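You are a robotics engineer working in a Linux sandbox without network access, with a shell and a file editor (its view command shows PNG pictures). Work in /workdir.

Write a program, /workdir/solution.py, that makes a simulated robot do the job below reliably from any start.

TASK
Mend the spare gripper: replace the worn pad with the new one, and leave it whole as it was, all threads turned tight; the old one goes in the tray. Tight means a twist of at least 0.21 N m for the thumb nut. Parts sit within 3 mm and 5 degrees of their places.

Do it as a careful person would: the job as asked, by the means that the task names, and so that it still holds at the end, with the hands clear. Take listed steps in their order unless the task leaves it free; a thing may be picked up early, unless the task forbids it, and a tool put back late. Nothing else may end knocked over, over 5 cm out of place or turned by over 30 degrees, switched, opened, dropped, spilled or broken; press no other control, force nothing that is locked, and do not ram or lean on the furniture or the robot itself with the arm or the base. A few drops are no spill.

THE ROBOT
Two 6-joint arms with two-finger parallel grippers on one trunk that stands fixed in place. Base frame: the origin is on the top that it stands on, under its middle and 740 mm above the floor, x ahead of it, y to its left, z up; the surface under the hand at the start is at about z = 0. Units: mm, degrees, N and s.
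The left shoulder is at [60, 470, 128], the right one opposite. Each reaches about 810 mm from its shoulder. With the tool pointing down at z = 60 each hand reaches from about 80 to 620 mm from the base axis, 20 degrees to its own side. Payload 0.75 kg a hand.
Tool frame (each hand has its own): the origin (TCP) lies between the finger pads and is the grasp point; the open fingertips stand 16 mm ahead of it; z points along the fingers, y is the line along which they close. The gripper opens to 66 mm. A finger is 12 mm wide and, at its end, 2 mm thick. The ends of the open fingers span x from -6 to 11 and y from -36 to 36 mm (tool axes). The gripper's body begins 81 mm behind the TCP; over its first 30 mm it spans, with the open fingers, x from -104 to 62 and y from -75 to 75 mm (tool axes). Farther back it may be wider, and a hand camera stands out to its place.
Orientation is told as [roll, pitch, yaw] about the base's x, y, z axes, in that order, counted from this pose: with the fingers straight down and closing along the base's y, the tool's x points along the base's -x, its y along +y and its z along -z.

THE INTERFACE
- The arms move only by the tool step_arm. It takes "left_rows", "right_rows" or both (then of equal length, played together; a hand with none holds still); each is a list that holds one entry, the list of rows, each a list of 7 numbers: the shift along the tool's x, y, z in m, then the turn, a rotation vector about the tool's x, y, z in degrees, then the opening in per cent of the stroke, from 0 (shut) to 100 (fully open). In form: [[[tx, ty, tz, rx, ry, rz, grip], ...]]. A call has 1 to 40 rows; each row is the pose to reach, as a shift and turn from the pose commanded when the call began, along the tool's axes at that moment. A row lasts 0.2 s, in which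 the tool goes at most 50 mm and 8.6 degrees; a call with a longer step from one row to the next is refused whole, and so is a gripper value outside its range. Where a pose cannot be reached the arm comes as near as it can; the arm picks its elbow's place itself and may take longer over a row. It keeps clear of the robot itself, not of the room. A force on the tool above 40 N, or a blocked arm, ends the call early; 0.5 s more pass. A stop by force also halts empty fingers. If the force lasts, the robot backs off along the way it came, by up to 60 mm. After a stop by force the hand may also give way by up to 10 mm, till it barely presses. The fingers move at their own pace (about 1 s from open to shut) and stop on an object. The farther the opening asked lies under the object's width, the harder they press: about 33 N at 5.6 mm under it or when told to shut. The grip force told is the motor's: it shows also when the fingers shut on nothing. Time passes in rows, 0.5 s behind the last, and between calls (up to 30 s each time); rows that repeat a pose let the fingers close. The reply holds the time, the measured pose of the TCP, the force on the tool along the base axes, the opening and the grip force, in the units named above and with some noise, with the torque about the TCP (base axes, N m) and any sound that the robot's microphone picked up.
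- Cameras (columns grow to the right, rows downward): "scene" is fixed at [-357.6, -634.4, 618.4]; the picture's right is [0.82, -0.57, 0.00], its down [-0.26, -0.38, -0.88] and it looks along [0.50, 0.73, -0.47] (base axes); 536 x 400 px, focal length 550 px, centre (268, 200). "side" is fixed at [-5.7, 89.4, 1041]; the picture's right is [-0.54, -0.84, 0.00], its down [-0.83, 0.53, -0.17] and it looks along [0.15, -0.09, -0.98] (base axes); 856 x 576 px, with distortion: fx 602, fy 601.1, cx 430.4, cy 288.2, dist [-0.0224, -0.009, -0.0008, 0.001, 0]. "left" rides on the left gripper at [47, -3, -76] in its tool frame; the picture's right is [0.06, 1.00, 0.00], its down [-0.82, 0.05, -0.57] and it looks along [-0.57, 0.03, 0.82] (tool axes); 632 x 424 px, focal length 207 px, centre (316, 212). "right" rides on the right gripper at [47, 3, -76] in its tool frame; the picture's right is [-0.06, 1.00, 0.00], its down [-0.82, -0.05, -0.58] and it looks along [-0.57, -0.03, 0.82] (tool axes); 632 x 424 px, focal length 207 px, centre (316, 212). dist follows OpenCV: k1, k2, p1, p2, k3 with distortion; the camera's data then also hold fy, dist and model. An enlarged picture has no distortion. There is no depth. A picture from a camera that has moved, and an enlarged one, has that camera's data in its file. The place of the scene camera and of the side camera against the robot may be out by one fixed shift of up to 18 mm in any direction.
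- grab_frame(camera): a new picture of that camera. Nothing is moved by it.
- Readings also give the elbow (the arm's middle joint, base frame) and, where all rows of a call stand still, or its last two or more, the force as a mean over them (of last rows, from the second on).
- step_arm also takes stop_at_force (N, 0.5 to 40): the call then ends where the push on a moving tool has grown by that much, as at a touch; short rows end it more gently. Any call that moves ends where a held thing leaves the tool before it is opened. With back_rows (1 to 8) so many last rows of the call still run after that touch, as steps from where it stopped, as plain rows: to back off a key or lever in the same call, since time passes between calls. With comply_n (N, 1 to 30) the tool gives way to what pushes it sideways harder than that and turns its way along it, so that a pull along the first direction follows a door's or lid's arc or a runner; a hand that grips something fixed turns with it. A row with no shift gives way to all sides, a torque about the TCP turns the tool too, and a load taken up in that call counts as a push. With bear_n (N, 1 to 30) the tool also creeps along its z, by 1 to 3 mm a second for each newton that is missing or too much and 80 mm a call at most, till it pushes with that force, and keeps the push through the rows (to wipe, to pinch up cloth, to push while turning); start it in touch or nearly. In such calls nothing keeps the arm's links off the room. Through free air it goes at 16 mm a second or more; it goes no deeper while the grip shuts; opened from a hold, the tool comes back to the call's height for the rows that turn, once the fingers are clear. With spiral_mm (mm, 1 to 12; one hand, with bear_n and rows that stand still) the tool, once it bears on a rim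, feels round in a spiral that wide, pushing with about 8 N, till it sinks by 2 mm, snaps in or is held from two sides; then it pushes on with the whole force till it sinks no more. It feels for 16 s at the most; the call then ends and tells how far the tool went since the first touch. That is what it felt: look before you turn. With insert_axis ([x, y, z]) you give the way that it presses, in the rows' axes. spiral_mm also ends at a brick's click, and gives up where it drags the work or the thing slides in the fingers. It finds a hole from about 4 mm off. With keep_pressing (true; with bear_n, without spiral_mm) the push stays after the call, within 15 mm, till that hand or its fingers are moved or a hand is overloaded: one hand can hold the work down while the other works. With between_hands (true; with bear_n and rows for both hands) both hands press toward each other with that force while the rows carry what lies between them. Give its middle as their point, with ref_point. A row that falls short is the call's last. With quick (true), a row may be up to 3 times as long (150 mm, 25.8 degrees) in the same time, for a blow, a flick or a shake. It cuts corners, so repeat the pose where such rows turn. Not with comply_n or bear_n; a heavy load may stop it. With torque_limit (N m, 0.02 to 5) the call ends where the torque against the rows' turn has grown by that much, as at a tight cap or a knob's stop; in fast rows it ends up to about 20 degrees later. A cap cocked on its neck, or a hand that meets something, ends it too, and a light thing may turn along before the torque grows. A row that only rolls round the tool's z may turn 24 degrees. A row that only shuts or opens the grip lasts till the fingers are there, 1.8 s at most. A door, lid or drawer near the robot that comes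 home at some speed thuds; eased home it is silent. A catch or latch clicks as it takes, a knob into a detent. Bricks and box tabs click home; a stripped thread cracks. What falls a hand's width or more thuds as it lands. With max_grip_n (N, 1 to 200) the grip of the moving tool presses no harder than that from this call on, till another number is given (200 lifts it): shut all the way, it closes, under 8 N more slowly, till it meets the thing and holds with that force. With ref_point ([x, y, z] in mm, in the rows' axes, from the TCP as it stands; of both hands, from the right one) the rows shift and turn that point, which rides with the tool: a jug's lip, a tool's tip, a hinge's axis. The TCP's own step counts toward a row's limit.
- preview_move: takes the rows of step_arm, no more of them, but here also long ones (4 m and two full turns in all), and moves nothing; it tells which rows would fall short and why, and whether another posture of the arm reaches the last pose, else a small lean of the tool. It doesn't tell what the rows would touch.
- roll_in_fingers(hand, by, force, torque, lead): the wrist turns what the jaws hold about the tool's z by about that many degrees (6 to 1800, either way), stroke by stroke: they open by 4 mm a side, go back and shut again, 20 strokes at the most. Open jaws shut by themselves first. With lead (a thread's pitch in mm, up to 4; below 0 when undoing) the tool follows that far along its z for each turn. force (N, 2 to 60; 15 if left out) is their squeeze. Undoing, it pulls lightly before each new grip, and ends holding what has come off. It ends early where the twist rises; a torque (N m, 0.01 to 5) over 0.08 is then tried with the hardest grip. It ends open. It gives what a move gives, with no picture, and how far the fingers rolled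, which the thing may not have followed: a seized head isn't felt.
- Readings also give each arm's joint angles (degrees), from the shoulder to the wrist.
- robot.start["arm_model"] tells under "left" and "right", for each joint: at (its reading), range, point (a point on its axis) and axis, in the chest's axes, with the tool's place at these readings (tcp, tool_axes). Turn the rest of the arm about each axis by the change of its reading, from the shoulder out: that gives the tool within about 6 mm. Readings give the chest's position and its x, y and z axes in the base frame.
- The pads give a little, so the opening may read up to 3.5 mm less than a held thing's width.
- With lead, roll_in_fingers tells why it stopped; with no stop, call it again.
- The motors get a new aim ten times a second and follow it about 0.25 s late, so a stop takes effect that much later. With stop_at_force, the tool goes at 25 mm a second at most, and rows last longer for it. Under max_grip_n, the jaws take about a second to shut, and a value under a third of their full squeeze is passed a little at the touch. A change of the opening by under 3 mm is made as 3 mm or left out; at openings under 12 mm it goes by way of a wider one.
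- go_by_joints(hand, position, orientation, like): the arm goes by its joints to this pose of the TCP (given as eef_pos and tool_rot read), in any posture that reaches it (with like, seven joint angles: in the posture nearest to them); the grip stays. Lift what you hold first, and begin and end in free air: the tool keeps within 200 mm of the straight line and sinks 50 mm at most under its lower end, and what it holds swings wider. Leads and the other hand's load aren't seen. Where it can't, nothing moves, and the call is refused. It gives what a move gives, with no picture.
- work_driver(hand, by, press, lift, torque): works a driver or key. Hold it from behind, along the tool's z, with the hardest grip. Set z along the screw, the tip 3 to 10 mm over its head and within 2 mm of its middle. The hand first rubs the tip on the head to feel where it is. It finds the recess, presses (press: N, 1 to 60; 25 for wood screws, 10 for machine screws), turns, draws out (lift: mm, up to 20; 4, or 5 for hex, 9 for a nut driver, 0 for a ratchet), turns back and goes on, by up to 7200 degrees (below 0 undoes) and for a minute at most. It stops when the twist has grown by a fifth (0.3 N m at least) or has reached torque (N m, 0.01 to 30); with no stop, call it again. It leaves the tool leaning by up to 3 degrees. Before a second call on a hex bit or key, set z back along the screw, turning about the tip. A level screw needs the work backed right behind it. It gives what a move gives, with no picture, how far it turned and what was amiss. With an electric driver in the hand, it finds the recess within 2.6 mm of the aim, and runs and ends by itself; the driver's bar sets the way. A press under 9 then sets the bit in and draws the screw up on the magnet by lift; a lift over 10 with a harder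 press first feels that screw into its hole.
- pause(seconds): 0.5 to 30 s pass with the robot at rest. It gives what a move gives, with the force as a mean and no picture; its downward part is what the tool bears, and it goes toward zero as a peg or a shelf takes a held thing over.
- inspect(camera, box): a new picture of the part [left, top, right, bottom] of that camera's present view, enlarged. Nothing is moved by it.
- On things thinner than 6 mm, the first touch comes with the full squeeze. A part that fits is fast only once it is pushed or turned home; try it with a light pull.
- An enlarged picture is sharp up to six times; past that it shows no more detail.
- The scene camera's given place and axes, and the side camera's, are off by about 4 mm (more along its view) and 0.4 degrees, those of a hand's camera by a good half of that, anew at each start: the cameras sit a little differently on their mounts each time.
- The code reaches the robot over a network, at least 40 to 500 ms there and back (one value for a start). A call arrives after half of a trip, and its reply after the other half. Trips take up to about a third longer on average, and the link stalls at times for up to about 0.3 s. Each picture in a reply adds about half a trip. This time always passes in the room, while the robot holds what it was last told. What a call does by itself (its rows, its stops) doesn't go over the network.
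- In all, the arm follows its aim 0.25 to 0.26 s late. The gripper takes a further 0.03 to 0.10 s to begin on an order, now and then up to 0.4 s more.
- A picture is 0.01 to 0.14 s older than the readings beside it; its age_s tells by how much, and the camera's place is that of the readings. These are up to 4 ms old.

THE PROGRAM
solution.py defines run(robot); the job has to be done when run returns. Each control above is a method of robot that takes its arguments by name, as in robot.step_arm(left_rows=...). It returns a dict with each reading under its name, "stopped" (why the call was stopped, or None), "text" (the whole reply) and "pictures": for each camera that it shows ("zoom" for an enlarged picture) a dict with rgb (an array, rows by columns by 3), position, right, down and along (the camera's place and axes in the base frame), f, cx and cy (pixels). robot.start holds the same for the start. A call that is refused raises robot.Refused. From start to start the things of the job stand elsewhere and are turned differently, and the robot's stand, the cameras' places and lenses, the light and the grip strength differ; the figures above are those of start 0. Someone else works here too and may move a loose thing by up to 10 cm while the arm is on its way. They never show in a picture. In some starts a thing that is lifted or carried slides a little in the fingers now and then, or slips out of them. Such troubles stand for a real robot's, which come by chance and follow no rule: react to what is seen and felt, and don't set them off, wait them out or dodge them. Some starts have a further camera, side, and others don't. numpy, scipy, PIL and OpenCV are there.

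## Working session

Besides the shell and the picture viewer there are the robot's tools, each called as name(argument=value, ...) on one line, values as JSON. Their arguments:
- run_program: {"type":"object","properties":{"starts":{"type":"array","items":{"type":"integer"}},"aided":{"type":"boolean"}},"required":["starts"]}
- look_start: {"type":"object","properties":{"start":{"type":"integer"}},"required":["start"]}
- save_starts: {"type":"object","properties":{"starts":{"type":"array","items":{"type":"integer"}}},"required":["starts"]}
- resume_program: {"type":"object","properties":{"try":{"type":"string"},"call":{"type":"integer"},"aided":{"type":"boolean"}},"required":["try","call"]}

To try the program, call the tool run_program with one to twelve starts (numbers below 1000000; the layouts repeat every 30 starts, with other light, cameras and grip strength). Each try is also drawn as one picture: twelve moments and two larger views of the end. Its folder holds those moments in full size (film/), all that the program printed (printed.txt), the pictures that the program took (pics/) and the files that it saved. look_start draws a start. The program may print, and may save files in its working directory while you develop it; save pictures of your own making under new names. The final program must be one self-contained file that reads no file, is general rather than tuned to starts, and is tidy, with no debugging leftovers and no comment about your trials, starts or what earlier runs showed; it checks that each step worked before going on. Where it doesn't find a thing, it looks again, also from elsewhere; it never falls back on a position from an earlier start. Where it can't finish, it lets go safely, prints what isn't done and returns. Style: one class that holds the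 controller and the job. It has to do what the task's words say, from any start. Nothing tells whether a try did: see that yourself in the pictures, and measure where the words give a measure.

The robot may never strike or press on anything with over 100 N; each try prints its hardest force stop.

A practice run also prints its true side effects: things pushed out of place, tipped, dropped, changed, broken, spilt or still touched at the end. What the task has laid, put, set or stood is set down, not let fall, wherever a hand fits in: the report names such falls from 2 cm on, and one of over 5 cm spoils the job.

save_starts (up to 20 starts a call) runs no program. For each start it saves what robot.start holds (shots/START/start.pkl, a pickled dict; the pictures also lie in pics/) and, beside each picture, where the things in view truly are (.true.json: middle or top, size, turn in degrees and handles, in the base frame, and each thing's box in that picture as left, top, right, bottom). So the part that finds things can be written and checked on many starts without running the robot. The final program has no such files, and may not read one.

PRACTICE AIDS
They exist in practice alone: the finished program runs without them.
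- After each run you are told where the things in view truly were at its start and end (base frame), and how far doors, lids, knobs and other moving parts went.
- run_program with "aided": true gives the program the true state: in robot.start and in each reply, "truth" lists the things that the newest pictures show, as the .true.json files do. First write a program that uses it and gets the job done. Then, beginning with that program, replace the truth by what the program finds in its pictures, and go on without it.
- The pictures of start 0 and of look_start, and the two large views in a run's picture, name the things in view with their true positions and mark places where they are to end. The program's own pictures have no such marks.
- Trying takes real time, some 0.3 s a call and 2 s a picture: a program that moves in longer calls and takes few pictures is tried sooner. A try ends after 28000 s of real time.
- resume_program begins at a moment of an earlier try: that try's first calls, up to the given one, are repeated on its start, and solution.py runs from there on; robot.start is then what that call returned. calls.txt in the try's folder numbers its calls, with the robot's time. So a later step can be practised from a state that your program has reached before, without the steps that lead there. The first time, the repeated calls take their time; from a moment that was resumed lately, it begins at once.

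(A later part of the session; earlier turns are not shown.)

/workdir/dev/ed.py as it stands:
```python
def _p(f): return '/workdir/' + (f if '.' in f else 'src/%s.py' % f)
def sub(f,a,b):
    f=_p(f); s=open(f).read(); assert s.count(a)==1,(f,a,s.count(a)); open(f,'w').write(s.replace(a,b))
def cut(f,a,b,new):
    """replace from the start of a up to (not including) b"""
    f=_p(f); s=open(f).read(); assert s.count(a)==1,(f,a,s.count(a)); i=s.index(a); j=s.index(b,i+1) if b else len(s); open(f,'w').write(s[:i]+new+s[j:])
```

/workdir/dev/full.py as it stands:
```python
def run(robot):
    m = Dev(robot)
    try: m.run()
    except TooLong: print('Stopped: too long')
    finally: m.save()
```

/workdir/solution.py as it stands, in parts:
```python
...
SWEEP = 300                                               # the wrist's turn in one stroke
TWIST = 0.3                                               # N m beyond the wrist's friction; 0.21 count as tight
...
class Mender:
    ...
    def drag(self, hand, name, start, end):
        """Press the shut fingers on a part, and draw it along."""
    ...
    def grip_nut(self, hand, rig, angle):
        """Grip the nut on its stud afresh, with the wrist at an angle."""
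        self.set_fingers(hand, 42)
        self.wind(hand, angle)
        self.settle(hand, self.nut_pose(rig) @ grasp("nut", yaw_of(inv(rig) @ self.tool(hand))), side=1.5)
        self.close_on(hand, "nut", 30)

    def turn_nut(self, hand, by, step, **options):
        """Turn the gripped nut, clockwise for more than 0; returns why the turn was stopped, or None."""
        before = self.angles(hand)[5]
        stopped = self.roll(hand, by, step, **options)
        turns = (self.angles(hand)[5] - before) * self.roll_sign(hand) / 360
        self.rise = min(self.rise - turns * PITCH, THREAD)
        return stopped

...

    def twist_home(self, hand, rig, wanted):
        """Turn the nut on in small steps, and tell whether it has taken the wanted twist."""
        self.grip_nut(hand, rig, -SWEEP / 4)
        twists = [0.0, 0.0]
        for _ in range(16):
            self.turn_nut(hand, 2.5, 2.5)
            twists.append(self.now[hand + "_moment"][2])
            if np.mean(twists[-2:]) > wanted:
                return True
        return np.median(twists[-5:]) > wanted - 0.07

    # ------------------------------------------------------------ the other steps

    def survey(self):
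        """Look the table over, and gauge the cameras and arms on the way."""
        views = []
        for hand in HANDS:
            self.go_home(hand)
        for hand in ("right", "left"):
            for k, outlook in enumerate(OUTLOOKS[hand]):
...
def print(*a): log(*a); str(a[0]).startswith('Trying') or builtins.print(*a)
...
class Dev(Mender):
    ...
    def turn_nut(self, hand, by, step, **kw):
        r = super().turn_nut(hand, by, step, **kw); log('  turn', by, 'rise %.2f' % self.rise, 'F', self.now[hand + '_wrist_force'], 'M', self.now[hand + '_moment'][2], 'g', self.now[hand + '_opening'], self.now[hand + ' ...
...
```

```bash
cd /workdir && ./build.sh && awk 'length>120' solution.py; python -m pyflakes solution.py 2>&1 | head; cat src/b_vis.py src/z_run.py
```

```text
1816 solution.py
python3.13: No module named pyflakes

# ---------------------------------------------------------------- pictures
# A view is a picture with its camera's f, cx, cy and pose, and with "mask": what stands in front of the lens.

SHADE = np.eye(3, dtype=np.float32) - 0.2     # weighs a change of hue above one of brightness
PAINT_TONES = np.log(np.array(list(PAINTS.values())) + 10.0) @ SHADE


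def camera_pose(picture):
    axes = np.column_stack([picture["right"], picture["down"], picture["along"]])
    return pose(picture["position"], Rotation.from_matrix(axes).as_matrix())


def project(view, points):
    seen = apply(inv(view["pose"]), points)
    return seen[..., :2] / np.maximum(seen[..., 2:], 1.0) * view["f"] + (view["cx"], view["cy"])


def rays(view, pixels):
    """The lines of sight through pixels, scaled to a depth of 1."""
    flat = (np.asarray(pixels, float) - (view["cx"], view["cy"])) / view["f"]
    return np.concatenate([flat, np.ones_like(flat[..., :1])], axis=-1) @ view["pose"][:3, :3].T


def at_level(view, pixel, z):
    """Where the line of sight through a pixel comes down to the height z."""
    eye, way = view["pose"][:3, 3], rays(view, pixel)
    return eye + way * (z - eye[2]) / min(way[2], -1e-3)


def cast(view, pixels, solids):
    """Depth, paint and index of the first solid behind each pixel."""
    eye, ways = view["pose"][:3, 3], rays(view, pixels)
    depth, paint, index = np.full(len(ways), np.inf), np.full(len(ways), PAINT["unknown"]), np.full(len(ways), -1)
    for i, solid in enumerate(solids):
        normals = solid["planes"][:, :3]
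        slope = ways @ normals.T
        reach = -(normals @ eye + solid["planes"][:, 3]) / np.where(slope == 0, 1e-12, slope)
        near = np.where(slope < 0, reach, -np.inf).max(axis=1)
        hit = (near < np.where(slope >= 0, reach, np.inf).min(axis=1)) & (near > 0) & (near < depth)
        depth[hit], paint[hit], index[hit] = near[hit], solid["paint"], i
    return depth, paint, index


def colour_mask(view, colour):
    tone = np.log(cv2.GaussianBlur(view["rgb"].astype(np.float32), (0, 0), 0.8) + 10)
    warm, yellow, bright = tone[..., 0] - tone[..., 1], tone[..., 1] - tone[..., 2], tone.mean(axis=2)
    beige = (abs(warm - 0.11) < 0.12) & (yellow > 0.11) & (yellow < 0.32) & (bright > 4.15)
    if beige.mean() > 0.08:     # the table tells the camera's colour cast and exposure
        warm, yellow, bright = (a - np.median(a[beige]) + b for a, b in ((warm, 0.11), (yellow, 0.19), (bright, 4.75)))
    glare = (bright > 5.05) & (yellow > 0.25) & (yellow > warm + 0.24)
    return {"blue": (warm < -0.22) & (yellow < -0.17),
            "brass": (warm < 0.44) & (yellow > 1.7 * warm) & ((warm > 0.08) & (yellow > 0.42) | glare),
            "orange": (warm > 0.45) & (yellow > 0.5),
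            "red": (warm > 0.5) & (yellow < 0.36),
            "brown": (warm > 0.19) & (warm < 0.5) & (yellow > 0.14) & (yellow < 0.42) & (bright < 4.45),
            "table": (abs(warm - 0.11) < 0.08) & (yellow > 0.12) & (yellow < 0.31) & (bright > 3.9),
            "white": (abs(warm - 0.04) < 0.1) & (abs(yellow + 0.01) < 0.1) & (bright > 4.45)}[colour]


def centroid(mask):
    moments = cv2.moments(mask.astype(np.uint8))
    return np.array([moments["m10"], moments["m01"]]) / moments["m00"] + 0.5


def patches(view, mask, ground, z, least, most):
    """The patches of a mask that measure least to most mm^2 if they are z above the ground, as (place, mask)."""
    for cleaning in (cv2.MORPH_CLOSE, cv2.MORPH_OPEN):
        mask = cv2.morphologyEx(mask.astype(np.uint8), cleaning, np.ones((3, 3), np.uint8))
    count, labels, stats, middles = cv2.connectedComponentsWithStats(mask)
    found = []
    for i in np.flatnonzero(stats[1:, cv2.CC_STAT_AREA] > 25) + 1:
        pixel = middles[i] + 0.5
        depth = min(cast(view, pixel[None], ground)[0][0], 3000)
        place = at_level(view, pixel, max(view["pose"][2, 3] + depth * rays(view, pixel)[2], 0) + z)
        seen = apply(inv(view["pose"]), place)
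        area = stats[i, cv2.CC_STAT_AREA] * seen[2] ** 3 / np.linalg.norm(seen) / view["f"] ** 2
        if least < area < most and (np.abs(place[:2]) < (700, 560)).all():
            found.append((place, labels == i))
    return sorted(found, key=lambda patch: -patch[1].sum())


def crossing(views, pixels):
    """The point nearest to the lines of sight through a pixel of each view."""
    ways = [rays(view, pixel) for view, pixel in zip(views, pixels)]
    across = [np.eye(3) - np.outer(way, way) / (way @ way) for way in ways]
    return np.linalg.solve(sum(across), sum(A @ view["pose"][:3, 3] for A, view in zip(across, views)))


def on_ground(view, mask, points):
    """Which points fall on a mask of the picture, clear of the fingers."""
    pixels = np.floor(project(view, points)).astype(int)
    inside = (pixels >= 0).all(axis=1) & (pixels < mask.shape[::-1]).all(axis=1)
    pixels[~inside] = 0
    mask = mask & ~silhouette(view, view["mask"])
    return inside & (apply(inv(view["pose"]), points)[:, 2] > 1) & mask[pixels[:, 1], pixels[:, 0]]


def outline(view, solids, others):
    """The visible outline points of solids: place, normal in the picture, and the step in tone across them."""
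    eye, points, ways, owner = view["pose"][:3, 3], [], [], []
    for i, solid in enumerate(solids):
        P, D = solid["samples"], solid["ways"]
        out = np.cross(D, P - eye)
        out *= np.sign(((P - solid["corners"].mean(axis=0)) * out).sum(axis=1, keepdims=True))
        points.append(P + solid["radii"][:, None] * out / (np.linalg.norm(out, axis=1, keepdims=True) + 1e-9))
        ways.append(D)
        owner.append(np.full(len(P), i))
    points, ways, owner = np.vstack(points), np.vstack(ways), np.concatenate(owner)
    depth, pixels = apply(inv(view["pose"]), points)[:, 2], project(view, points)
    along = project(view, points + ways) - pixels
    length = np.linalg.norm(along, axis=1)
    keep = ((depth > 20) & (length * depth / view["f"] > 0.25) & (pixels > 4).all(axis=1)
            & (pixels < np.subtract(view["rgb"].shape[1::-1], 5)).all(axis=1))
    points, owner, depth, pixels = points[keep], owner[keep], depth[keep], pixels[keep]
    normals = along[keep][:, ::-1] * (-1, 1) / length[keep, None]
    aside = normals * (0.7 * view["f"] / depth)[:, None]
    (d0, paint0, own0), (d1, paint1, own1) = (cast(view, pixels + s * aside, solids + others + view["mask"])
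                                              for s in (-1, 1))
    keep = (((own0 == owner) ^ (own1 == owner)) & (paint0 != paint1) & (np.maximum(paint0, paint1) < PAINT["unknown"])
            & (np.where(own0 == owner, d1, d0) > depth - 2.5))
    return points[keep], normals[keep], (PAINT_TONES[paint1] - PAINT_TONES[paint0])[keep]


def find_edges(view, pixels, normals, steps, reach):
    """How far along its normal each expected step in tone shows in the picture, and how clearly (0 to 1)."""
    offsets = np.arange(-reach - 3, reach + 3.1, 0.5)
    line = pixels[:, None] + normals[:, None] * offsets[:, None] - 0.5
    rgb = view["rgb"].astype(np.float32) + 10
    profile = np.mean([cv2.remap(rgb, (line + w * normals[:, None, ::-1] * (1, -1)).astype(np.float32), None,
                                 cv2.INTER_LINEAR, borderMode=cv2.BORDER_REPLICATE) for w in (-1.2, 0, 1.2)], axis=0)
    weights = (steps / (steps ** 2).sum(axis=1, keepdims=True)) @ SHADE
    rise = 2 * gaussian_filter1d((np.log(profile) * weights[:, None]).sum(axis=2), 2.0, axis=1, order=1)
    score = np.minimum(rise, 0.25) * np.exp(-0.5 * (offsets / (0.9 * reach)) ** 2) + 0.01 * rise
    rows, best = np.arange(len(pixels)), score[:, 6:-6].argmax(axis=1) + 6
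    # The logarithm pulls an edge to its dark side, so the place is taken from the plain values.
    weights = weights / profile[rows, best]
    slope = gaussian_filter1d((profile * weights[:, None]).sum(axis=2), 2.0, axis=1, order=1)
    strength = rise[rows, best]
    for _ in range(5):
        best = best + np.sign(slope[rows, best + 1] - slope[rows, best - 1]).astype(int) * (
            np.maximum(slope[rows, best + 1], slope[rows, best - 1]) > slope[rows, best])
    a, b, c = (slope[rows, best + k] for k in (-1, 0, 1))
    clear = (strength > 0.03) & (b >= a) & (b >= c)
    fine = 0.25 * (a - c) / np.where(clear, a - 2 * b + c - 1e-9, -np.inf)
    return offsets[best] + fine, clear * np.minimum(strength / 0.12, 1)


def fit(views, solids, guess, others, spread, centre, reach, slack=0.0):
    """Fit a shape's pose to its outline in views; returns the pose and the share of the outline that was found.

    The guess is trusted to within spread (shifts and turns about centre, in the shape's axes), the cameras' places
    to within slack, and edges are first looked for reach mm to either side.
    """
    def placed(w, index):
        return pose(w[6:].reshape(-1, 3)[index] if slack else (0, 0, 0)) @ guess @ twist(w[:6], centre)

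    def misses(w):
        return np.concatenate([(project(views[index], apply(placed(w, index), points)) * normals).sum(axis=1) - found
                               for index, points, normals, found, *_ in seen])

    centre, spread = np.asarray(centre, float), np.r_[spread, [slack] * 3 * len(views) if slack else []]
    v, share = np.zeros(len(spread)), 0.0
    for shrink in (1, 0.7, 0.45, 0.28, 0.16, 0.1, 0):
        seen = []
        for index, view in enumerate(views):
            T = placed(v, index)
            points, normals, steps = outline(view, moved(solids, T), others)
            if len(points):
                scale = view["f"] / apply(inv(view["pose"]) @ T, centre)[2]
                pixels, wide = project(view, points), float(np.clip(np.round(reach * shrink * scale), 3, 80))
                offsets, clear = find_edges(view, pixels, normals, steps, wide)
                seen.append((index, apply(inv(T), points), normals, (pixels * normals).sum(axis=1) + offsets, clear,
                             np.full(len(points), wide), np.full(len(points), max(1.5, 0.5 * scale))))
        if sum(len(s[1]) for s in seen) < 20:
            return guess, 0.0
        clear, wide, close = (np.concatenate([s[k] for s in seen]) for k in (4, 5, 6))
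        for k in range(5):
            miss = misses(v)
            J = np.stack([(misses(v + 1e-3 * e) - miss) / 1e-3 for e in np.eye(len(v))], axis=1)
            soft = np.maximum(wide / 2.5 * 0.75 ** k, 0.6 * close)
            weight = clear / (1 + (miss / soft) ** 2) ** 2 / (3 * soft) ** 2
            v = v - np.linalg.solve(J.T @ (J * weight[:, None]) + np.diag(spread ** -2.0),
                                    J.T @ (weight * miss) + v / spread ** 2)
        share = float(np.mean((clear > 0) & (np.abs(misses(v)) < close)))
    return guess @ twist(v[:6], centre), share


def silhouette(view, solids):
    mask = np.zeros(view["rgb"].shape[:2], np.uint8)
    for solid in solids:
        if apply(inv(view["pose"]), solid["corners"])[:, 2].max() < 1:
            continue
        pixels = np.clip(project(view, solid["corners"]) - 0.5, -40000, 40000)
        cv2.fillConvexPoly(mask, cv2.convexHull(np.round(pixels * 8).astype(np.int32)), 1, shift=3)
    return mask > 0


def overlap(a, b):
    return (a & b).sum() / max((a | b).sum(), 1)


def match_patch(view, name, patch, turns, others):
    """Shift each pose level until the part's silhouette lies on a patch; returns (overlap, pose) for each."""
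    free = ~silhouette(view, view["mask"] + above(others, middle_of(name, turns[0])[2])) | patch
    left, top, width, height = cv2.boundingRect(patch.astype(np.uint8))
    rim = max(width, height) // 2 + 5
    window = np.s_[max(top - rim, 0):top + height + rim, max(left - rim, 0):left + width + rim]
    view = dict(view, rgb=view["rgb"][window], cx=view["cx"] - window[1].start, cy=view["cy"] - window[0].start)
    free, patch, matches = free[window], patch[window], []
    for T in turns:
        place = middle_of(name, T)
        goal = at_level(view, centroid(patch), place[2])
        for _ in range(3):
            T = pose(goal - place) @ T
            shown = silhouette(view, [dict(corners=apply(T, s["corners"])) for s in PARTS[name]["shape"]]) & free
            place = at_level(view, centroid(shown), place[2]) if shown.any() else goal
        matches.append((overlap(shown, patch), T))
    return matches


def holes_shown(view, name, T):
    """How clearly the picture shows the rims of a part's holes where a pose puts them (0 to 1)."""
    part = PARTS[name]
    eye = apply(inv(T), view["pose"][:3, 3]) - part["middle"]
    if abs(eye[2]) < 0.6 * np.linalg.norm(eye):
        return 0.0
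    rims = np.hstack([np.multiply.outer(radius + np.linspace(-0.7, 0.7, 9), circle(24))
                      + (0, y, part["size"][2] * (eye[2] > 0)) for y, radius in part["holes"]])
    pixels = project(view, apply(T, rims)).T[::-1] - 0.5
    tone = map_coordinates(cv2.GaussianBlur(np.log(view["rgb"].mean(axis=2) + 10), (0, 0), 1.2), pixels, order=1)
    free = map_coordinates(~silhouette(view, view["mask"]), pixels, order=0).all(axis=1)
    return np.mean(free * np.minimum(np.ptp(tone, axis=1) / 0.45, 1))


def right_way(views, name, T):
    """A part's pose, or its twin if the holes say so."""
    if "twin" not in PARTS[name]:
        return T
    twin = T @ twist(np.r_[0, 0, 0, PARTS[name]["twin"]], np.array(PARTS[name]["middle"]))
    own, other = (np.mean([holes_shown(view, name, at) for view in views]) for at in (T, twin))
    return twin if other > own + 0.15 else T


def ranked(scored):
    """Tuples that begin with a score, best first."""
    return sorted(scored, key=lambda entry: -entry[0])


def run(robot):
    Mender(robot).run()
```

run_program(starts=[200,201,202,203,204,205,206,207,208,209,210,211], aided=false)

```text
start 200: the program ran to its end; ended at 587 s after 326 calls; force stops 0; side effects: none; picture: runs/044_start200/film.png
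truly, at the start (base frame, mm): finger pad middle [270.0, 124.0, 88.0], turned 90.0 degrees; pad keeper middle [270.0, 162.0, 93.0], turned 90.0 degrees; new pad middle [184.0, 48.0, 26.0], turned -61.0 degrees; pad keeper middle [270.0, -22.0, 93.0], turned -90.0 degrees; thumb nut middle [270.0, 168.0, 107.0], turned -90.0 degrees; thumb nut middle [270.0, -28.0, 107.0], turned -90.0 degrees; worn pad middle [270.0, 16.0, 88.0], turned -90.0 degrees; scrap tray top [335.0, -215.0, 4.0], turned -81.0 degrees; tray middle [335.0, -215.0, 15.0], turned -81.0 degrees; leaflet middle [565.0, 114.0, 133.0], turned -78.0 degrees
truly, at the end (base frame, mm): finger pad middle [270.0, 124.0, 88.0], turned 90.0 degrees; pad keeper middle [270.0, 162.0, 93.0], turned 90.0 degrees; new pad middle [270.0, 16.0, 88.0], turned -90.0 degrees; pad keeper middle [270.0, -22.0, 93.0], turned -90.0 degrees; thumb nut middle [270.0, 168.0, 107.0], turned -90.0 degrees; thumb nut middle [270.0, -28.0, 107.0], turned -79.0 degrees; worn pad middle [339.0, -211.0, 30.0], turned 9.0 degrees; scrap tray top [335.0, -215.0, 4.0], turned -81.0 degrees; tray middle [335.0, -215.0, 15.0], turned -81.0 degrees
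The new pad is in, the nut is tight and the worn pad is in the tray.

start 201: the program ran to its end; ended at 615 s after 336 calls; force stops 0; side effects: none; picture: runs/044_start201/film.png
truly, at the start (base frame, mm): finger pad middle [270.0, 74.0, 88.0], turned 90.0 degrees; pad keeper middle [270.0, 112.0, 93.0], turned 90.0 degrees; new pad middle [125.0, 282.0, 26.0], turned 20.0 degrees; pad keeper middle [270.0, -72.0, 93.0], turned -90.0 degrees; thumb nut middle [270.0, 118.0, 107.0], turned -90.0 degrees; thumb nut middle [270.0, -78.0, 107.0], turned -90.0 degrees; worn pad middle [270.0, -34.0, 88.0], turned -90.0 degrees; scrap tray top [268.0, -223.0, 4.0], turned -88.0 degrees; leaflet middle [457.0, -12.0, 133.0], turned -86.0 degrees; tray middle [268.0, -223.0, 15.0], turned -88.0 degrees
truly, at the end (base frame, mm): finger pad middle [270.0, 74.0, 88.0], turned 90.0 degrees; pad keeper middle [270.0, 112.0, 93.0], turned 90.0 degrees; new pad middle [270.0, -35.0, 88.0], turned -90.0 degrees; pad keeper middle [270.0, -72.0, 93.0], turned -90.0 degrees; thumb nut middle [270.0, 118.0, 107.0], turned -90.0 degrees; thumb nut middle [270.0, -78.0, 107.0], turned -61.0 degrees; worn pad middle [272.0, -222.0, 30.0], turned 2.0 degrees; scrap tray top [268.0, -223.0, 4.0], turned -88.0 degrees; tray middle [268.0, -223.0, 15.0], turned -88.0 degrees
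The new pad is in, the nut is tight and the worn pad is in the tray.

start 202: the program ran to its end; ended at 631 s after 327 calls; force stops 0; side effects: none; picture: runs/044_start202/film.png
truly, at the start (base frame, mm): finger pad middle [220.0, 74.0, 88.0], turned 90.0 degrees; pad keeper middle [220.0, 112.0, 93.0], turned 90.0 degrees; new pad middle [275.0, 224.0, 26.0], turned -124.0 degrees; pad keeper middle [220.0, -72.0, 93.0], turned -90.0 degrees; thumb nut middle [220.0, 118.0, 107.0], turned -90.0 degrees; thumb nut middle [220.0, -78.0, 107.0], turned -90.0 degrees; worn pad middle [220.0, -34.0, 88.0], turned -90.0 degrees; scrap tray top [223.0, -275.0, 4.0], turned -72.0 degrees; leaflet middle [466.0, -45.0, 133.0], turned -78.0 degrees; tray middle [223.0, -275.0, 15.0], turned -72.0 degrees
truly, at the end (base frame, mm): finger pad middle [220.0, 74.0, 88.0], turned 90.0 degrees; pad keeper middle [220.0, 112.0, 93.0], turned 90.0 degrees; new pad middle [220.0, -35.0, 88.0], turned -90.0 degrees; pad keeper middle [220.0, -72.0, 93.0], turned -90.0 degrees; thumb nut middle [220.0, 118.0, 107.0], turned -90.0 degrees; thumb nut middle [220.0, -78.0, 107.0], turned 176.0 degrees; worn pad middle [226.0, -273.0, 30.0], turned 18.0 degrees; scrap tray top [223.0, -275.0, 4.0], turned -72.0 degrees; tray middle [223.0, -275.0, 15.0], turned -72.0 degrees
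Trying again: the nut has slipped out of the fingers.
The new pad is in, the nut is tight and the worn pad is in the tray.

start 203: the program ran to its end; ended at 660 s after 371 calls; force stops 0; side effects: none; picture: runs/044_start203/film.png
truly, at the start (base frame, mm): finger pad middle [220.0, 74.0, 88.0], turned 90.0 degrees; pad keeper middle [220.0, 112.0, 93.0], turned 90.0 degrees; new pad middle [254.0, 256.0, 26.0], turned 156.0 degrees; pad keeper middle [220.0, -72.0, 93.0], turned -90.0 degrees; thumb nut middle [220.0, 118.0, 107.0], turned -90.0 degrees; thumb nut middle [220.0, -78.0, 107.0], turned -90.0 degrees; worn pad middle [220.0, -34.0, 88.0], turned -90.0 degrees; scrap tray top [256.0, -242.0, 4.0], turned -112.0 degrees; leaflet middle [493.0, -7.0, 133.0], turned -105.0 degrees; tray middle [256.0, -242.0, 15.0], turned -112.0 degrees; work gloves middle [552.0, 459.0, 13.0], turned -102.0 degrees
truly, at the end (base frame, mm): finger pad middle [220.0, 74.0, 88.0], turned 90.0 degrees; pad keeper middle [220.0, 112.0, 93.0], turned 90.0 degrees; new pad middle [220.0, -34.0, 88.0], turned -90.0 degrees; pad keeper middle [220.0, -72.0, 93.0], turned -90.0 degrees; thumb nut middle [220.0, 118.0, 107.0], turned -90.0 degrees; thumb nut middle [220.0, -78.0, 107.0], turned -50.0 degrees; worn pad middle [259.0, -244.0, 30.0], turned -21.0 degrees; scrap tray top [256.0, -242.0, 4.0], turned -112.0 degrees; tray middle [256.0, -242.0, 15.0], turned -112.0 degrees
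Trying again: the keeper has slipped out of the fingers.
Trying again: the keeper has slipped out of the fingers.
The new pad is in, the nut is tight and the worn pad is in the tray.

start 204: the program ran to its end; ended at 595 s after 298 calls; force stops 0; side effects: none; picture: runs/044_start204/film.png
truly, at the start (base frame, mm): finger pad middle [270.0, 74.0, 88.0], turned 90.0 degrees; pad keeper middle [270.0, 112.0, 93.0], turned 90.0 degrees; new pad middle [353.0, -84.0, 26.0], turned 173.0 degrees; pad keeper middle [270.0, -72.0, 93.0], turned -90.0 degrees; thumb nut middle [270.0, 118.0, 107.0], turned -90.0 degrees; thumb nut middle [270.0, -78.0, 107.0], turned -90.0 degrees; worn pad middle [270.0, -34.0, 88.0], turned -90.0 degrees; scrap tray top [155.0, -234.0, 4.0], turned -102.0 degrees; leaflet middle [564.0, 56.0, 133.0], turned -98.0 degrees; tray middle [155.0, -234.0, 15.0], turned -102.0 degrees
truly, at the end (base frame, mm): finger pad middle [270.0, 74.0, 88.0], turned 90.0 degrees; pad keeper middle [270.0, 112.0, 93.0], turned 90.0 degrees; new pad middle [270.0, -34.0, 88.0], turned -90.0 degrees; pad keeper middle [270.0, -72.0, 93.0], turned -90.0 degrees; thumb nut middle [270.0, 118.0, 107.0], turned -90.0 degrees; thumb nut middle [270.0, -78.0, 107.0], turned -151.0 degrees; worn pad middle [160.0, -234.0, 30.0], turned -12.0 degrees; scrap tray top [155.0, -234.0, 4.0], turned -102.0 degrees; tray middle [155.0, -234.0, 15.0], turned -102.0 degrees
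The new pad is in, the nut is tight and the worn pad is in the tray.

start 205: the program ran to its end; ended at 598 s after 324 calls; force stops 0; side effects: none; picture: runs/044_start205/film.png
truly, at the start (base frame, mm): finger pad middle [270.0, 24.0, 88.0], turned 90.0 degrees; pad keeper middle [270.0, 62.0, 93.0], turned 90.0 degrees; new pad middle [200.0, 182.0, 26.0], turned 144.0 degrees; pad keeper middle [270.0, -122.0, 93.0], turned -90.0 degrees; thumb nut middle [270.0, 68.0, 107.0], turned -90.0 degrees; thumb nut middle [270.0, -128.0, 107.0], turned -90.0 degrees; worn pad middle [270.0, -84.0, 88.0], turned -90.0 degrees; scrap tray top [190.0, -258.0, 4.0], turned -99.0 degrees; leaflet middle [553.0, -78.0, 133.0], turned -87.0 degrees; tray middle [190.0, -258.0, 15.0], turned -99.0 degrees
truly, at the end (base frame, mm): finger pad middle [270.0, 24.0, 88.0], turned 90.0 degrees; pad keeper middle [270.0, 62.0, 93.0], turned 90.0 degrees; new pad middle [270.0, -85.0, 88.0], turned -90.0 degrees; pad keeper middle [270.0, -122.0, 93.0], turned -90.0 degrees; thumb nut middle [270.0, 68.0, 107.0], turned -90.0 degrees; thumb nut middle [270.0, -128.0, 107.0], turned -68.0 degrees; worn pad middle [194.0, -256.0, 30.0], turned -9.0 degrees; scrap tray top [190.0, -258.0, 4.0], turned -99.0 degrees; tray middle [190.0, -258.0, 15.0], turned -99.0 degrees
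The new pad is in, the nut is tight and the worn pad is in the tray.

start 206: the program ran to its end; ended at 598 s after 335 calls; force stops 0; side effects: none; picture: runs/044_start206/film.png
truly, at the start (base frame, mm): finger pad middle [270.0, 74.0, 88.0], turned 90.0 degrees; pad keeper middle [270.0, 112.0, 93.0], turned 90.0 degrees; new pad middle [145.0, 111.0, 26.0], turned -116.0 degrees; pad keeper middle [270.0, -72.0, 93.0], turned -90.0 degrees; thumb nut middle [270.0, 118.0, 107.0], turned -90.0 degrees; thumb nut middle [270.0, -78.0, 107.0], turned -90.0 degrees; worn pad middle [270.0, -34.0, 88.0], turned -90.0 degrees; scrap tray top [266.0, -256.0, 4.0], turned -116.0 degrees; tray middle [266.0, -256.0, 15.0], turned -116.0 degrees; leaflet middle [560.0, -27.0, 133.0], turned -83.0 degrees
truly, at the end (base frame, mm): finger pad middle [270.0, 74.0, 88.0], turned 90.0 degrees; pad keeper middle [270.0, 112.0, 93.0], turned 90.0 degrees; new pad middle [270.0, -34.0, 88.0], turned -90.0 degrees; pad keeper middle [270.0, -72.0, 93.0], turned -90.0 degrees; thumb nut middle [270.0, 118.0, 107.0], turned -90.0 degrees; thumb nut middle [270.0, -78.0, 107.0], turned -61.0 degrees; worn pad middle [268.0, -256.0, 30.0], turned -27.0 degrees; scrap tray top [266.0, -256.0, 4.0], turned -116.0 degrees; tray middle [266.0, -256.0, 15.0], turned -116.0 degrees
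The new pad is in, the nut is tight and the worn pad is in the tray.

start 207: the program ran to its end; ended at 652 s after 356 calls; force stops 0; side effects: none; picture: runs/044_start207/film.png
truly, at the start (base frame, mm): finger pad middle [270.0, 74.0, 88.0], turned 90.0 degrees; pad keeper middle [270.0, 112.0, 93.0], turned 90.0 degrees; new pad middle [273.0, 290.0, 26.0], turned 121.0 degrees; pad keeper middle [270.0, -72.0, 93.0], turned -90.0 degrees; thumb nut middle [270.0, 118.0, 107.0], turned -90.0 degrees; thumb nut middle [270.0, -78.0, 107.0], turned -90.0 degrees; worn pad middle [270.0, -34.0, 88.0], turned -90.0 degrees; scrap tray top [139.0, -204.0, 4.0], turned -52.0 degrees; leaflet middle [548.0, -53.0, 133.0], turned -72.0 degrees; tray middle [139.0, -204.0, 15.0], turned -52.0 degrees
truly, at the end (base frame, mm): finger pad middle [270.0, 74.0, 88.0], turned 90.0 degrees; pad keeper middle [270.0, 112.0, 93.0], turned 90.0 degrees; new pad middle [270.0, -34.0, 88.0], turned -91.0 degrees; pad keeper middle [270.0, -72.0, 93.0], turned -90.0 degrees; thumb nut middle [270.0, 118.0, 107.0], turned -90.0 degrees; thumb nut middle [270.0, -78.0, 107.0], turned -68.0 degrees; worn pad middle [145.0, -201.0, 30.0], turned 38.0 degrees; scrap tray top [139.0, -204.0, 4.0], turned -52.0 degrees; tray middle [139.0, -204.0, 15.0], turned -52.0 degrees
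Trying again: the keeper has slipped out of the fingers.
Trying again: the nut has not taken the thread.
The new pad is in, the nut is tight and the worn pad is in the tray.

start 208: the program ran to its end; ended at 599 s after 326 calls; force stops 0; side effects: none; picture: runs/044_start208/film.png
truly, at the start (base frame, mm): finger pad middle [270.0, -26.0, 88.0], turned 90.0 degrees; pad keeper middle [270.0, 12.0, 93.0], turned 90.0 degrees; new pad middle [214.0, 157.0, 26.0], turned -88.0 degrees; pad keeper middle [270.0, -172.0, 93.0], turned -90.0 degrees; thumb nut middle [270.0, 18.0, 107.0], turned -90.0 degrees; thumb nut middle [270.0, -178.0, 107.0], turned -90.0 degrees; worn pad middle [270.0, -134.0, 88.0], turned -90.0 degrees; scrap tray top [240.0, -358.0, 4.0], turned -86.0 degrees; leaflet middle [453.0, -207.0, 133.0], turned -89.0 degrees; tray middle [240.0, -358.0, 15.0], turned -86.0 degrees
truly, at the end (base frame, mm): finger pad middle [270.0, -26.0, 88.0], turned 90.0 degrees; pad keeper middle [270.0, 12.0, 93.0], turned 90.0 degrees; new pad middle [270.0, -134.0, 88.0], turned -91.0 degrees; pad keeper middle [270.0, -172.0, 93.0], turned -90.0 degrees; thumb nut middle [270.0, 18.0, 107.0], turned -90.0 degrees; thumb nut middle [270.0, -178.0, 107.0], turned -123.0 degrees; worn pad middle [245.0, -355.0, 30.0], turned 4.0 degrees; scrap tray top [240.0, -358.0, 4.0], turned -86.0 degrees; tray middle [240.0, -358.0, 15.0], turned -86.0 degrees; leaflet middle [453.0, -207.0, 133.0], turned -89.0 degrees
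The new pad is in, the nut is tight and the worn pad is in the tray.

start 209: the program ran to its end; ended at 711 s after 357 calls; force stops 0; side effects: none; picture: runs/044_start209/film.png
truly, at the start (base frame, mm): finger pad middle [270.0, 124.0, 88.0], turned 90.0 degrees; pad keeper middle [270.0, 162.0, 93.0], turned 90.0 degrees; new pad middle [55.0, 100.0, 26.0], turned -78.0 degrees; pad keeper middle [270.0, -22.0, 93.0], turned -90.0 degrees; thumb nut middle [270.0, 168.0, 107.0], turned -90.0 degrees; thumb nut middle [270.0, -28.0, 107.0], turned -90.0 degrees; worn pad middle [270.0, 16.0, 88.0], turned -90.0 degrees; scrap tray top [213.0, -215.0, 4.0], turned -91.0 degrees; tray middle [213.0, -215.0, 15.0], turned -91.0 degrees; leaflet middle [551.0, 10.0, 133.0], turned -93.0 degrees
truly, at the end (base frame, mm): finger pad middle [270.0, 124.0, 88.0], turned 90.0 degrees; pad keeper middle [270.0, 162.0, 93.0], turned 90.0 degrees; new pad middle [270.0, 16.0, 88.0], turned -90.0 degrees; pad keeper middle [270.0, -22.0, 93.0], turned -90.0 degrees; thumb nut middle [270.0, 168.0, 107.0], turned -90.0 degrees; thumb nut middle [270.0, -28.0, 107.0], turned -68.0 degrees; worn pad middle [217.0, -213.0, 30.0], turned -1.0 degrees; scrap tray top [213.0, -215.0, 4.0], turned -91.0 degrees; tray middle [213.0, -215.0, 15.0], turned -91.0 degrees
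The new pad is in, the nut is tight and the worn pad is in the tray.

start 210: the program ran to its end; ended at 903 s after 414 calls; force stops 0; side effects: none; picture: runs/044_start210/film.png
truly, at the start (base frame, mm): finger pad middle [220.0, 124.0, 88.0], turned 90.0 degrees; pad keeper middle [220.0, 162.0, 93.0], turned 90.0 degrees; new pad middle [69.0, 75.0, 26.0], turned -61.0 degrees; pad keeper middle [220.0, -22.0, 93.0], turned -90.0 degrees; thumb nut middle [220.0, 168.0, 107.0], turned -90.0 degrees; thumb nut middle [220.0, -28.0, 107.0], turned -90.0 degrees; worn pad middle [220.0, 16.0, 88.0], turned -90.0 degrees; scrap tray top [264.0, -232.0, 4.0], turned -67.0 degrees; leaflet middle [465.0, 77.0, 133.0], turned -91.0 degrees; tray middle [264.0, -232.0, 15.0], turned -67.0 degrees; work gloves middle [552.0, 509.0, 13.0], turned -102.0 degrees
truly, at the end (base frame, mm): finger pad middle [220.0, 124.0, 88.0], turned 90.0 degrees; pad keeper middle [220.0, 162.0, 93.0], turned 90.0 degrees; new pad middle [220.0, 15.0, 88.0], turned -90.0 degrees; pad keeper middle [220.0, -22.0, 93.0], turned -90.0 degrees; thumb nut middle [220.0, 168.0, 107.0], turned -90.0 degrees; thumb nut middle [220.0, -28.0, 107.0], turned 108.0 degrees; worn pad middle [267.0, -227.0, 30.0], turned 23.0 degrees; scrap tray top [264.0, -232.0, 4.0], turned -67.0 degrees; tray middle [264.0, -232.0, 15.0], turned -67.0 degrees; leaflet middle [465.0, 77.0, 133.0], turned -91.0 degrees
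Trying again: the nut has slipped out of the fingers.
The new pad is in, the nut is tight and the worn pad is in the tray.

start 211: the program ran to its end; ended at 632 s after 326 calls; force stops 0; side effects: none; picture: runs/044_start211/film.png
truly, at the start (base frame, mm): finger pad middle [270.0, 24.0, 88.0], turned 90.0 degrees; pad keeper middle [270.0, 62.0, 93.0], turned 90.0 degrees; new pad middle [155.0, 40.0, 26.0], turned -143.0 degrees; pad keeper middle [270.0, -122.0, 93.0], turned -90.0 degrees; thumb nut middle [270.0, 68.0, 107.0], turned -90.0 degrees; thumb nut middle [270.0, -128.0, 107.0], turned -90.0 degrees; worn pad middle [270.0, -84.0, 88.0], turned -90.0 degrees; scrap tray top [287.0, -290.0, 4.0], turned -88.0 degrees; tray middle [287.0, -290.0, 15.0], turned -88.0 degrees; leaflet middle [551.0, -60.0, 133.0], turned -95.0 degrees
truly, at the end (base frame, mm): finger pad middle [270.0, 24.0, 88.0], turned 90.0 degrees; pad keeper middle [270.0, 62.0, 93.0], turned 90.0 degrees; new pad middle [270.0, -84.0, 88.0], turned -90.0 degrees; pad keeper middle [270.0, -122.0, 93.0], turned -90.0 degrees; thumb nut middle [270.0, 68.0, 107.0], turned -90.0 degrees; thumb nut middle [270.0, -128.0, 107.0], turned -131.0 degrees; worn pad middle [291.0, -289.0, 30.0], turned 1.0 degrees; scrap tray top [288.0, -290.0, 4.0], turned -88.0 degrees; tray middle [288.0, -290.0, 15.0], turned -88.0 degrees
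The new pad is in, the nut is tight and the worn pad is in the tray.
```

View /workdir/runs/044_start210/film.png

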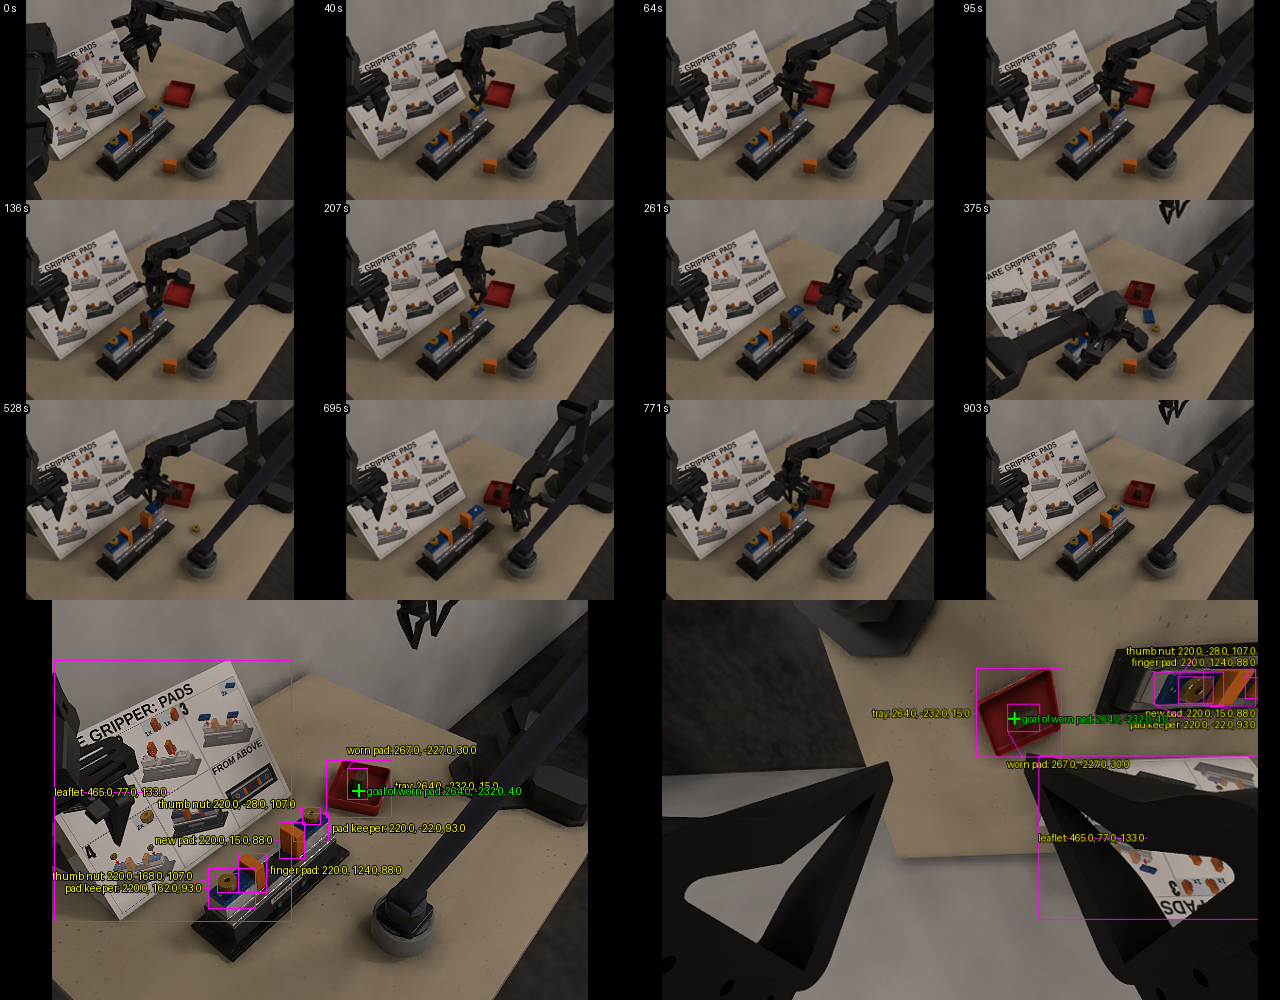

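```bash
cd /workdir && cp solution.py dev/final_v2.py && ls runs/044_start210 runs/044_start210/film | head -40; cat runs/044_start210/printed.txt; tail -5 runs/044_start210/calls.txt
```

```text
runs/044_start210:
calls.txt
film
film.png
pics
printed.txt
solution.py

runs/044_start210/film:
00_0s.png
01_40s.png
02_64s.png
03_95s.png
04_136s.png
05_207s.png
06_261s.png
07_375s.png
08_528s.png
09_695s.png
10_771s.png
11_903s.png
Trying again: the nut has slipped out of the fingers.
The new pad is in, the nut is tight and the worn pad is in the tray.
410 894.4 s grab_frame
411 895.1 s inspect
412 896.0 s grab_frame
413 897.6 s step_arm
414 902.7 s step_arm
```

```bash
cd /workdir && grep -n "tight\|TWIST" src/*.py dev/full.py dev/chaos.py dev/dev*.py dev/fin.py 2>/dev/null; cat build.sh; cat dev/chaos.py; cat dev/fin.py
```

```text
src/c_arm.py:11:TWIST = 0.3                                               # N m beyond the wrist's friction; 0.21 count as tight
src/c_arm.py:36:        self.active, self.sure, self.balked, self.rise, self.tight = "right", True, False, 0.0, False
src/f_job.py:258:    def tighten_nut(self, hand):
src/f_job.py:266:            elif self.twist_home(hand, rig, np.clip(np.median(drags or [0]), 0.08, 0.2) + TWIST):
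src/f_job.py:271:                self.tight = True
src/f_job.py:277:        raise Trouble("the nut does not run down and get tight")
src/f_job.py:437:        elif not self.tight:
src/f_job.py:438:            self.tighten_nut(self.main)
src/f_job.py:484:                + ["the nut has not been tightened"] * (not self.tight))
src/f_job.py:489:            print("The new pad is in, the nut is tight and the worn pad is in the tray.")
#!/bin/bash
# usage: build.sh dev/test.py
cd /workdir
cat src/a_geom.py src/b_vis.py src/[c-y]_*.py > dev/lib.py
if [ -n "$1" ]; then cat dev/lib.py dev/wrap.py "$@" > solution.py; else cat dev/lib.py src/z_run.py > solution.py; fi
python -m py_compile solution.py && wc -l solution.py
def run(robot):
    m = Dev(robot); m.chaos = 4; m.rng = np.random.default_rng(int(abs(np.sum(m.now['left_eef_pos'])) * 10) + SEED); m.left_to_go = None
    try: m.run()
    except TooLong: print('Stopped: too long')
    finally: m.save()
SEED = 11
import sys, glob, pickle, numpy as np
for d in sorted(glob.glob('/workdir/runs/%s_start*' % sys.argv[1])):
    rec = pickle.load(open(d + '/rec.pkl', 'rb'))
    M = [r['right_moment'][2] for c, a, r in rec if c == 'step_arm' and 'right_rows' in a and len(a['right_rows'][0]) == 1 and abs(a['right_rows'][0][0][5] - 2.5) < 1e-6]
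    D = [r['right_moment'][2] for c, a, r in rec if c == 'step_arm' and a.get('torque_limit') == 0.12 and not r['stopped']]
    F = max(np.linalg.norm(r.get(h + '_wrist_force', [0])) for c, a, r in rec for h in ('left', 'right'))
    k = [t for c, a, r in rec[-30:] for t in r.get('truth') or [] if t['name'] in ('pad keeper', 'thumb nut', 'new pad')]
    print(d[-12:], 'drag', np.round(np.median(D), 2) if D else None, 'twist', M[-4:], len(M), 'Fmax %.0f' % F, 'tilts', sorted({t['tilt'] for t in k if 'tilt' in t}))
```

```bash
cd /workdir/dev && cat > /tmp/e1.py <<'EOF'
from ed import *
sub('c_arm','''TWIST = 0.3                                               # N m beyond the wrist's friction; 0.21 count as tight
''','''TIGHT, FIRM = 0.23, 0.3                                   # the nut's least and wanted twist (N m); 0.21 are asked for
''')
sub('c_arm','''self.rise, self.tight = "right", True, False, 0.0, False''','''self.rise, self.torque = "right", True, False, 0.0, 0.0''')
sub('f_job','''            elif self.twist_home(hand, rig, np.clip(np.median(drags or [0]), 0.08, 0.2) + TWIST):
''','''            elif (torque := self.twist_home(hand, rig, np.clip(np.median(drags or [0]), 0.08, 0.2))) > TIGHT:
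''')
sub('f_job','''                self.tight = True
''','''                self.torque = torque
''')
cut('f_job','''    def twist_home(self''','''    # ------------------------------------------------------------ the other steps''','''    def twist_home(self, hand, rig, drag):
        """Turn the nut on in small steps; returns the twist that it has taken, less the wrist's own drag."""
        self.grip_nut(hand, rig, -SWEEP / 4)
        twists = [-drag]
        for _ in range(16):
            self.turn_nut(hand, 2.5, 2.5)
            twists.append(self.now[hand + "_moment"][2] - drag)
            if np.mean(twists[-2:]) > FIRM:
                return np.mean(twists[-2:])
        return np.median(twists[-5:])

''')
sub('f_job','''        elif not self.tight:
''','''        elif self.torque < TIGHT:
''')
sub('f_job','''* (not self.tight))''','''* (self.torque < TIGHT))''')
sub('f_job','''print("The new pad is in, the nut is tight and the worn pad is in the tray.")''','''print(f"The new pad is in, the nut is tight ({self.torque:.2f} N m) and the worn pad is in the tray.")''')
EOF
PYTHONPATH=. python /tmp/e1.py && cd .. && sed -i 's/SEED = 11/SEED = 12/' dev/chaos.py && ./build.sh && awk 'length>120' solution.py; ./build.sh dev/chaos.py
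```

```text
1816 solution.py
1959 solution.py
```

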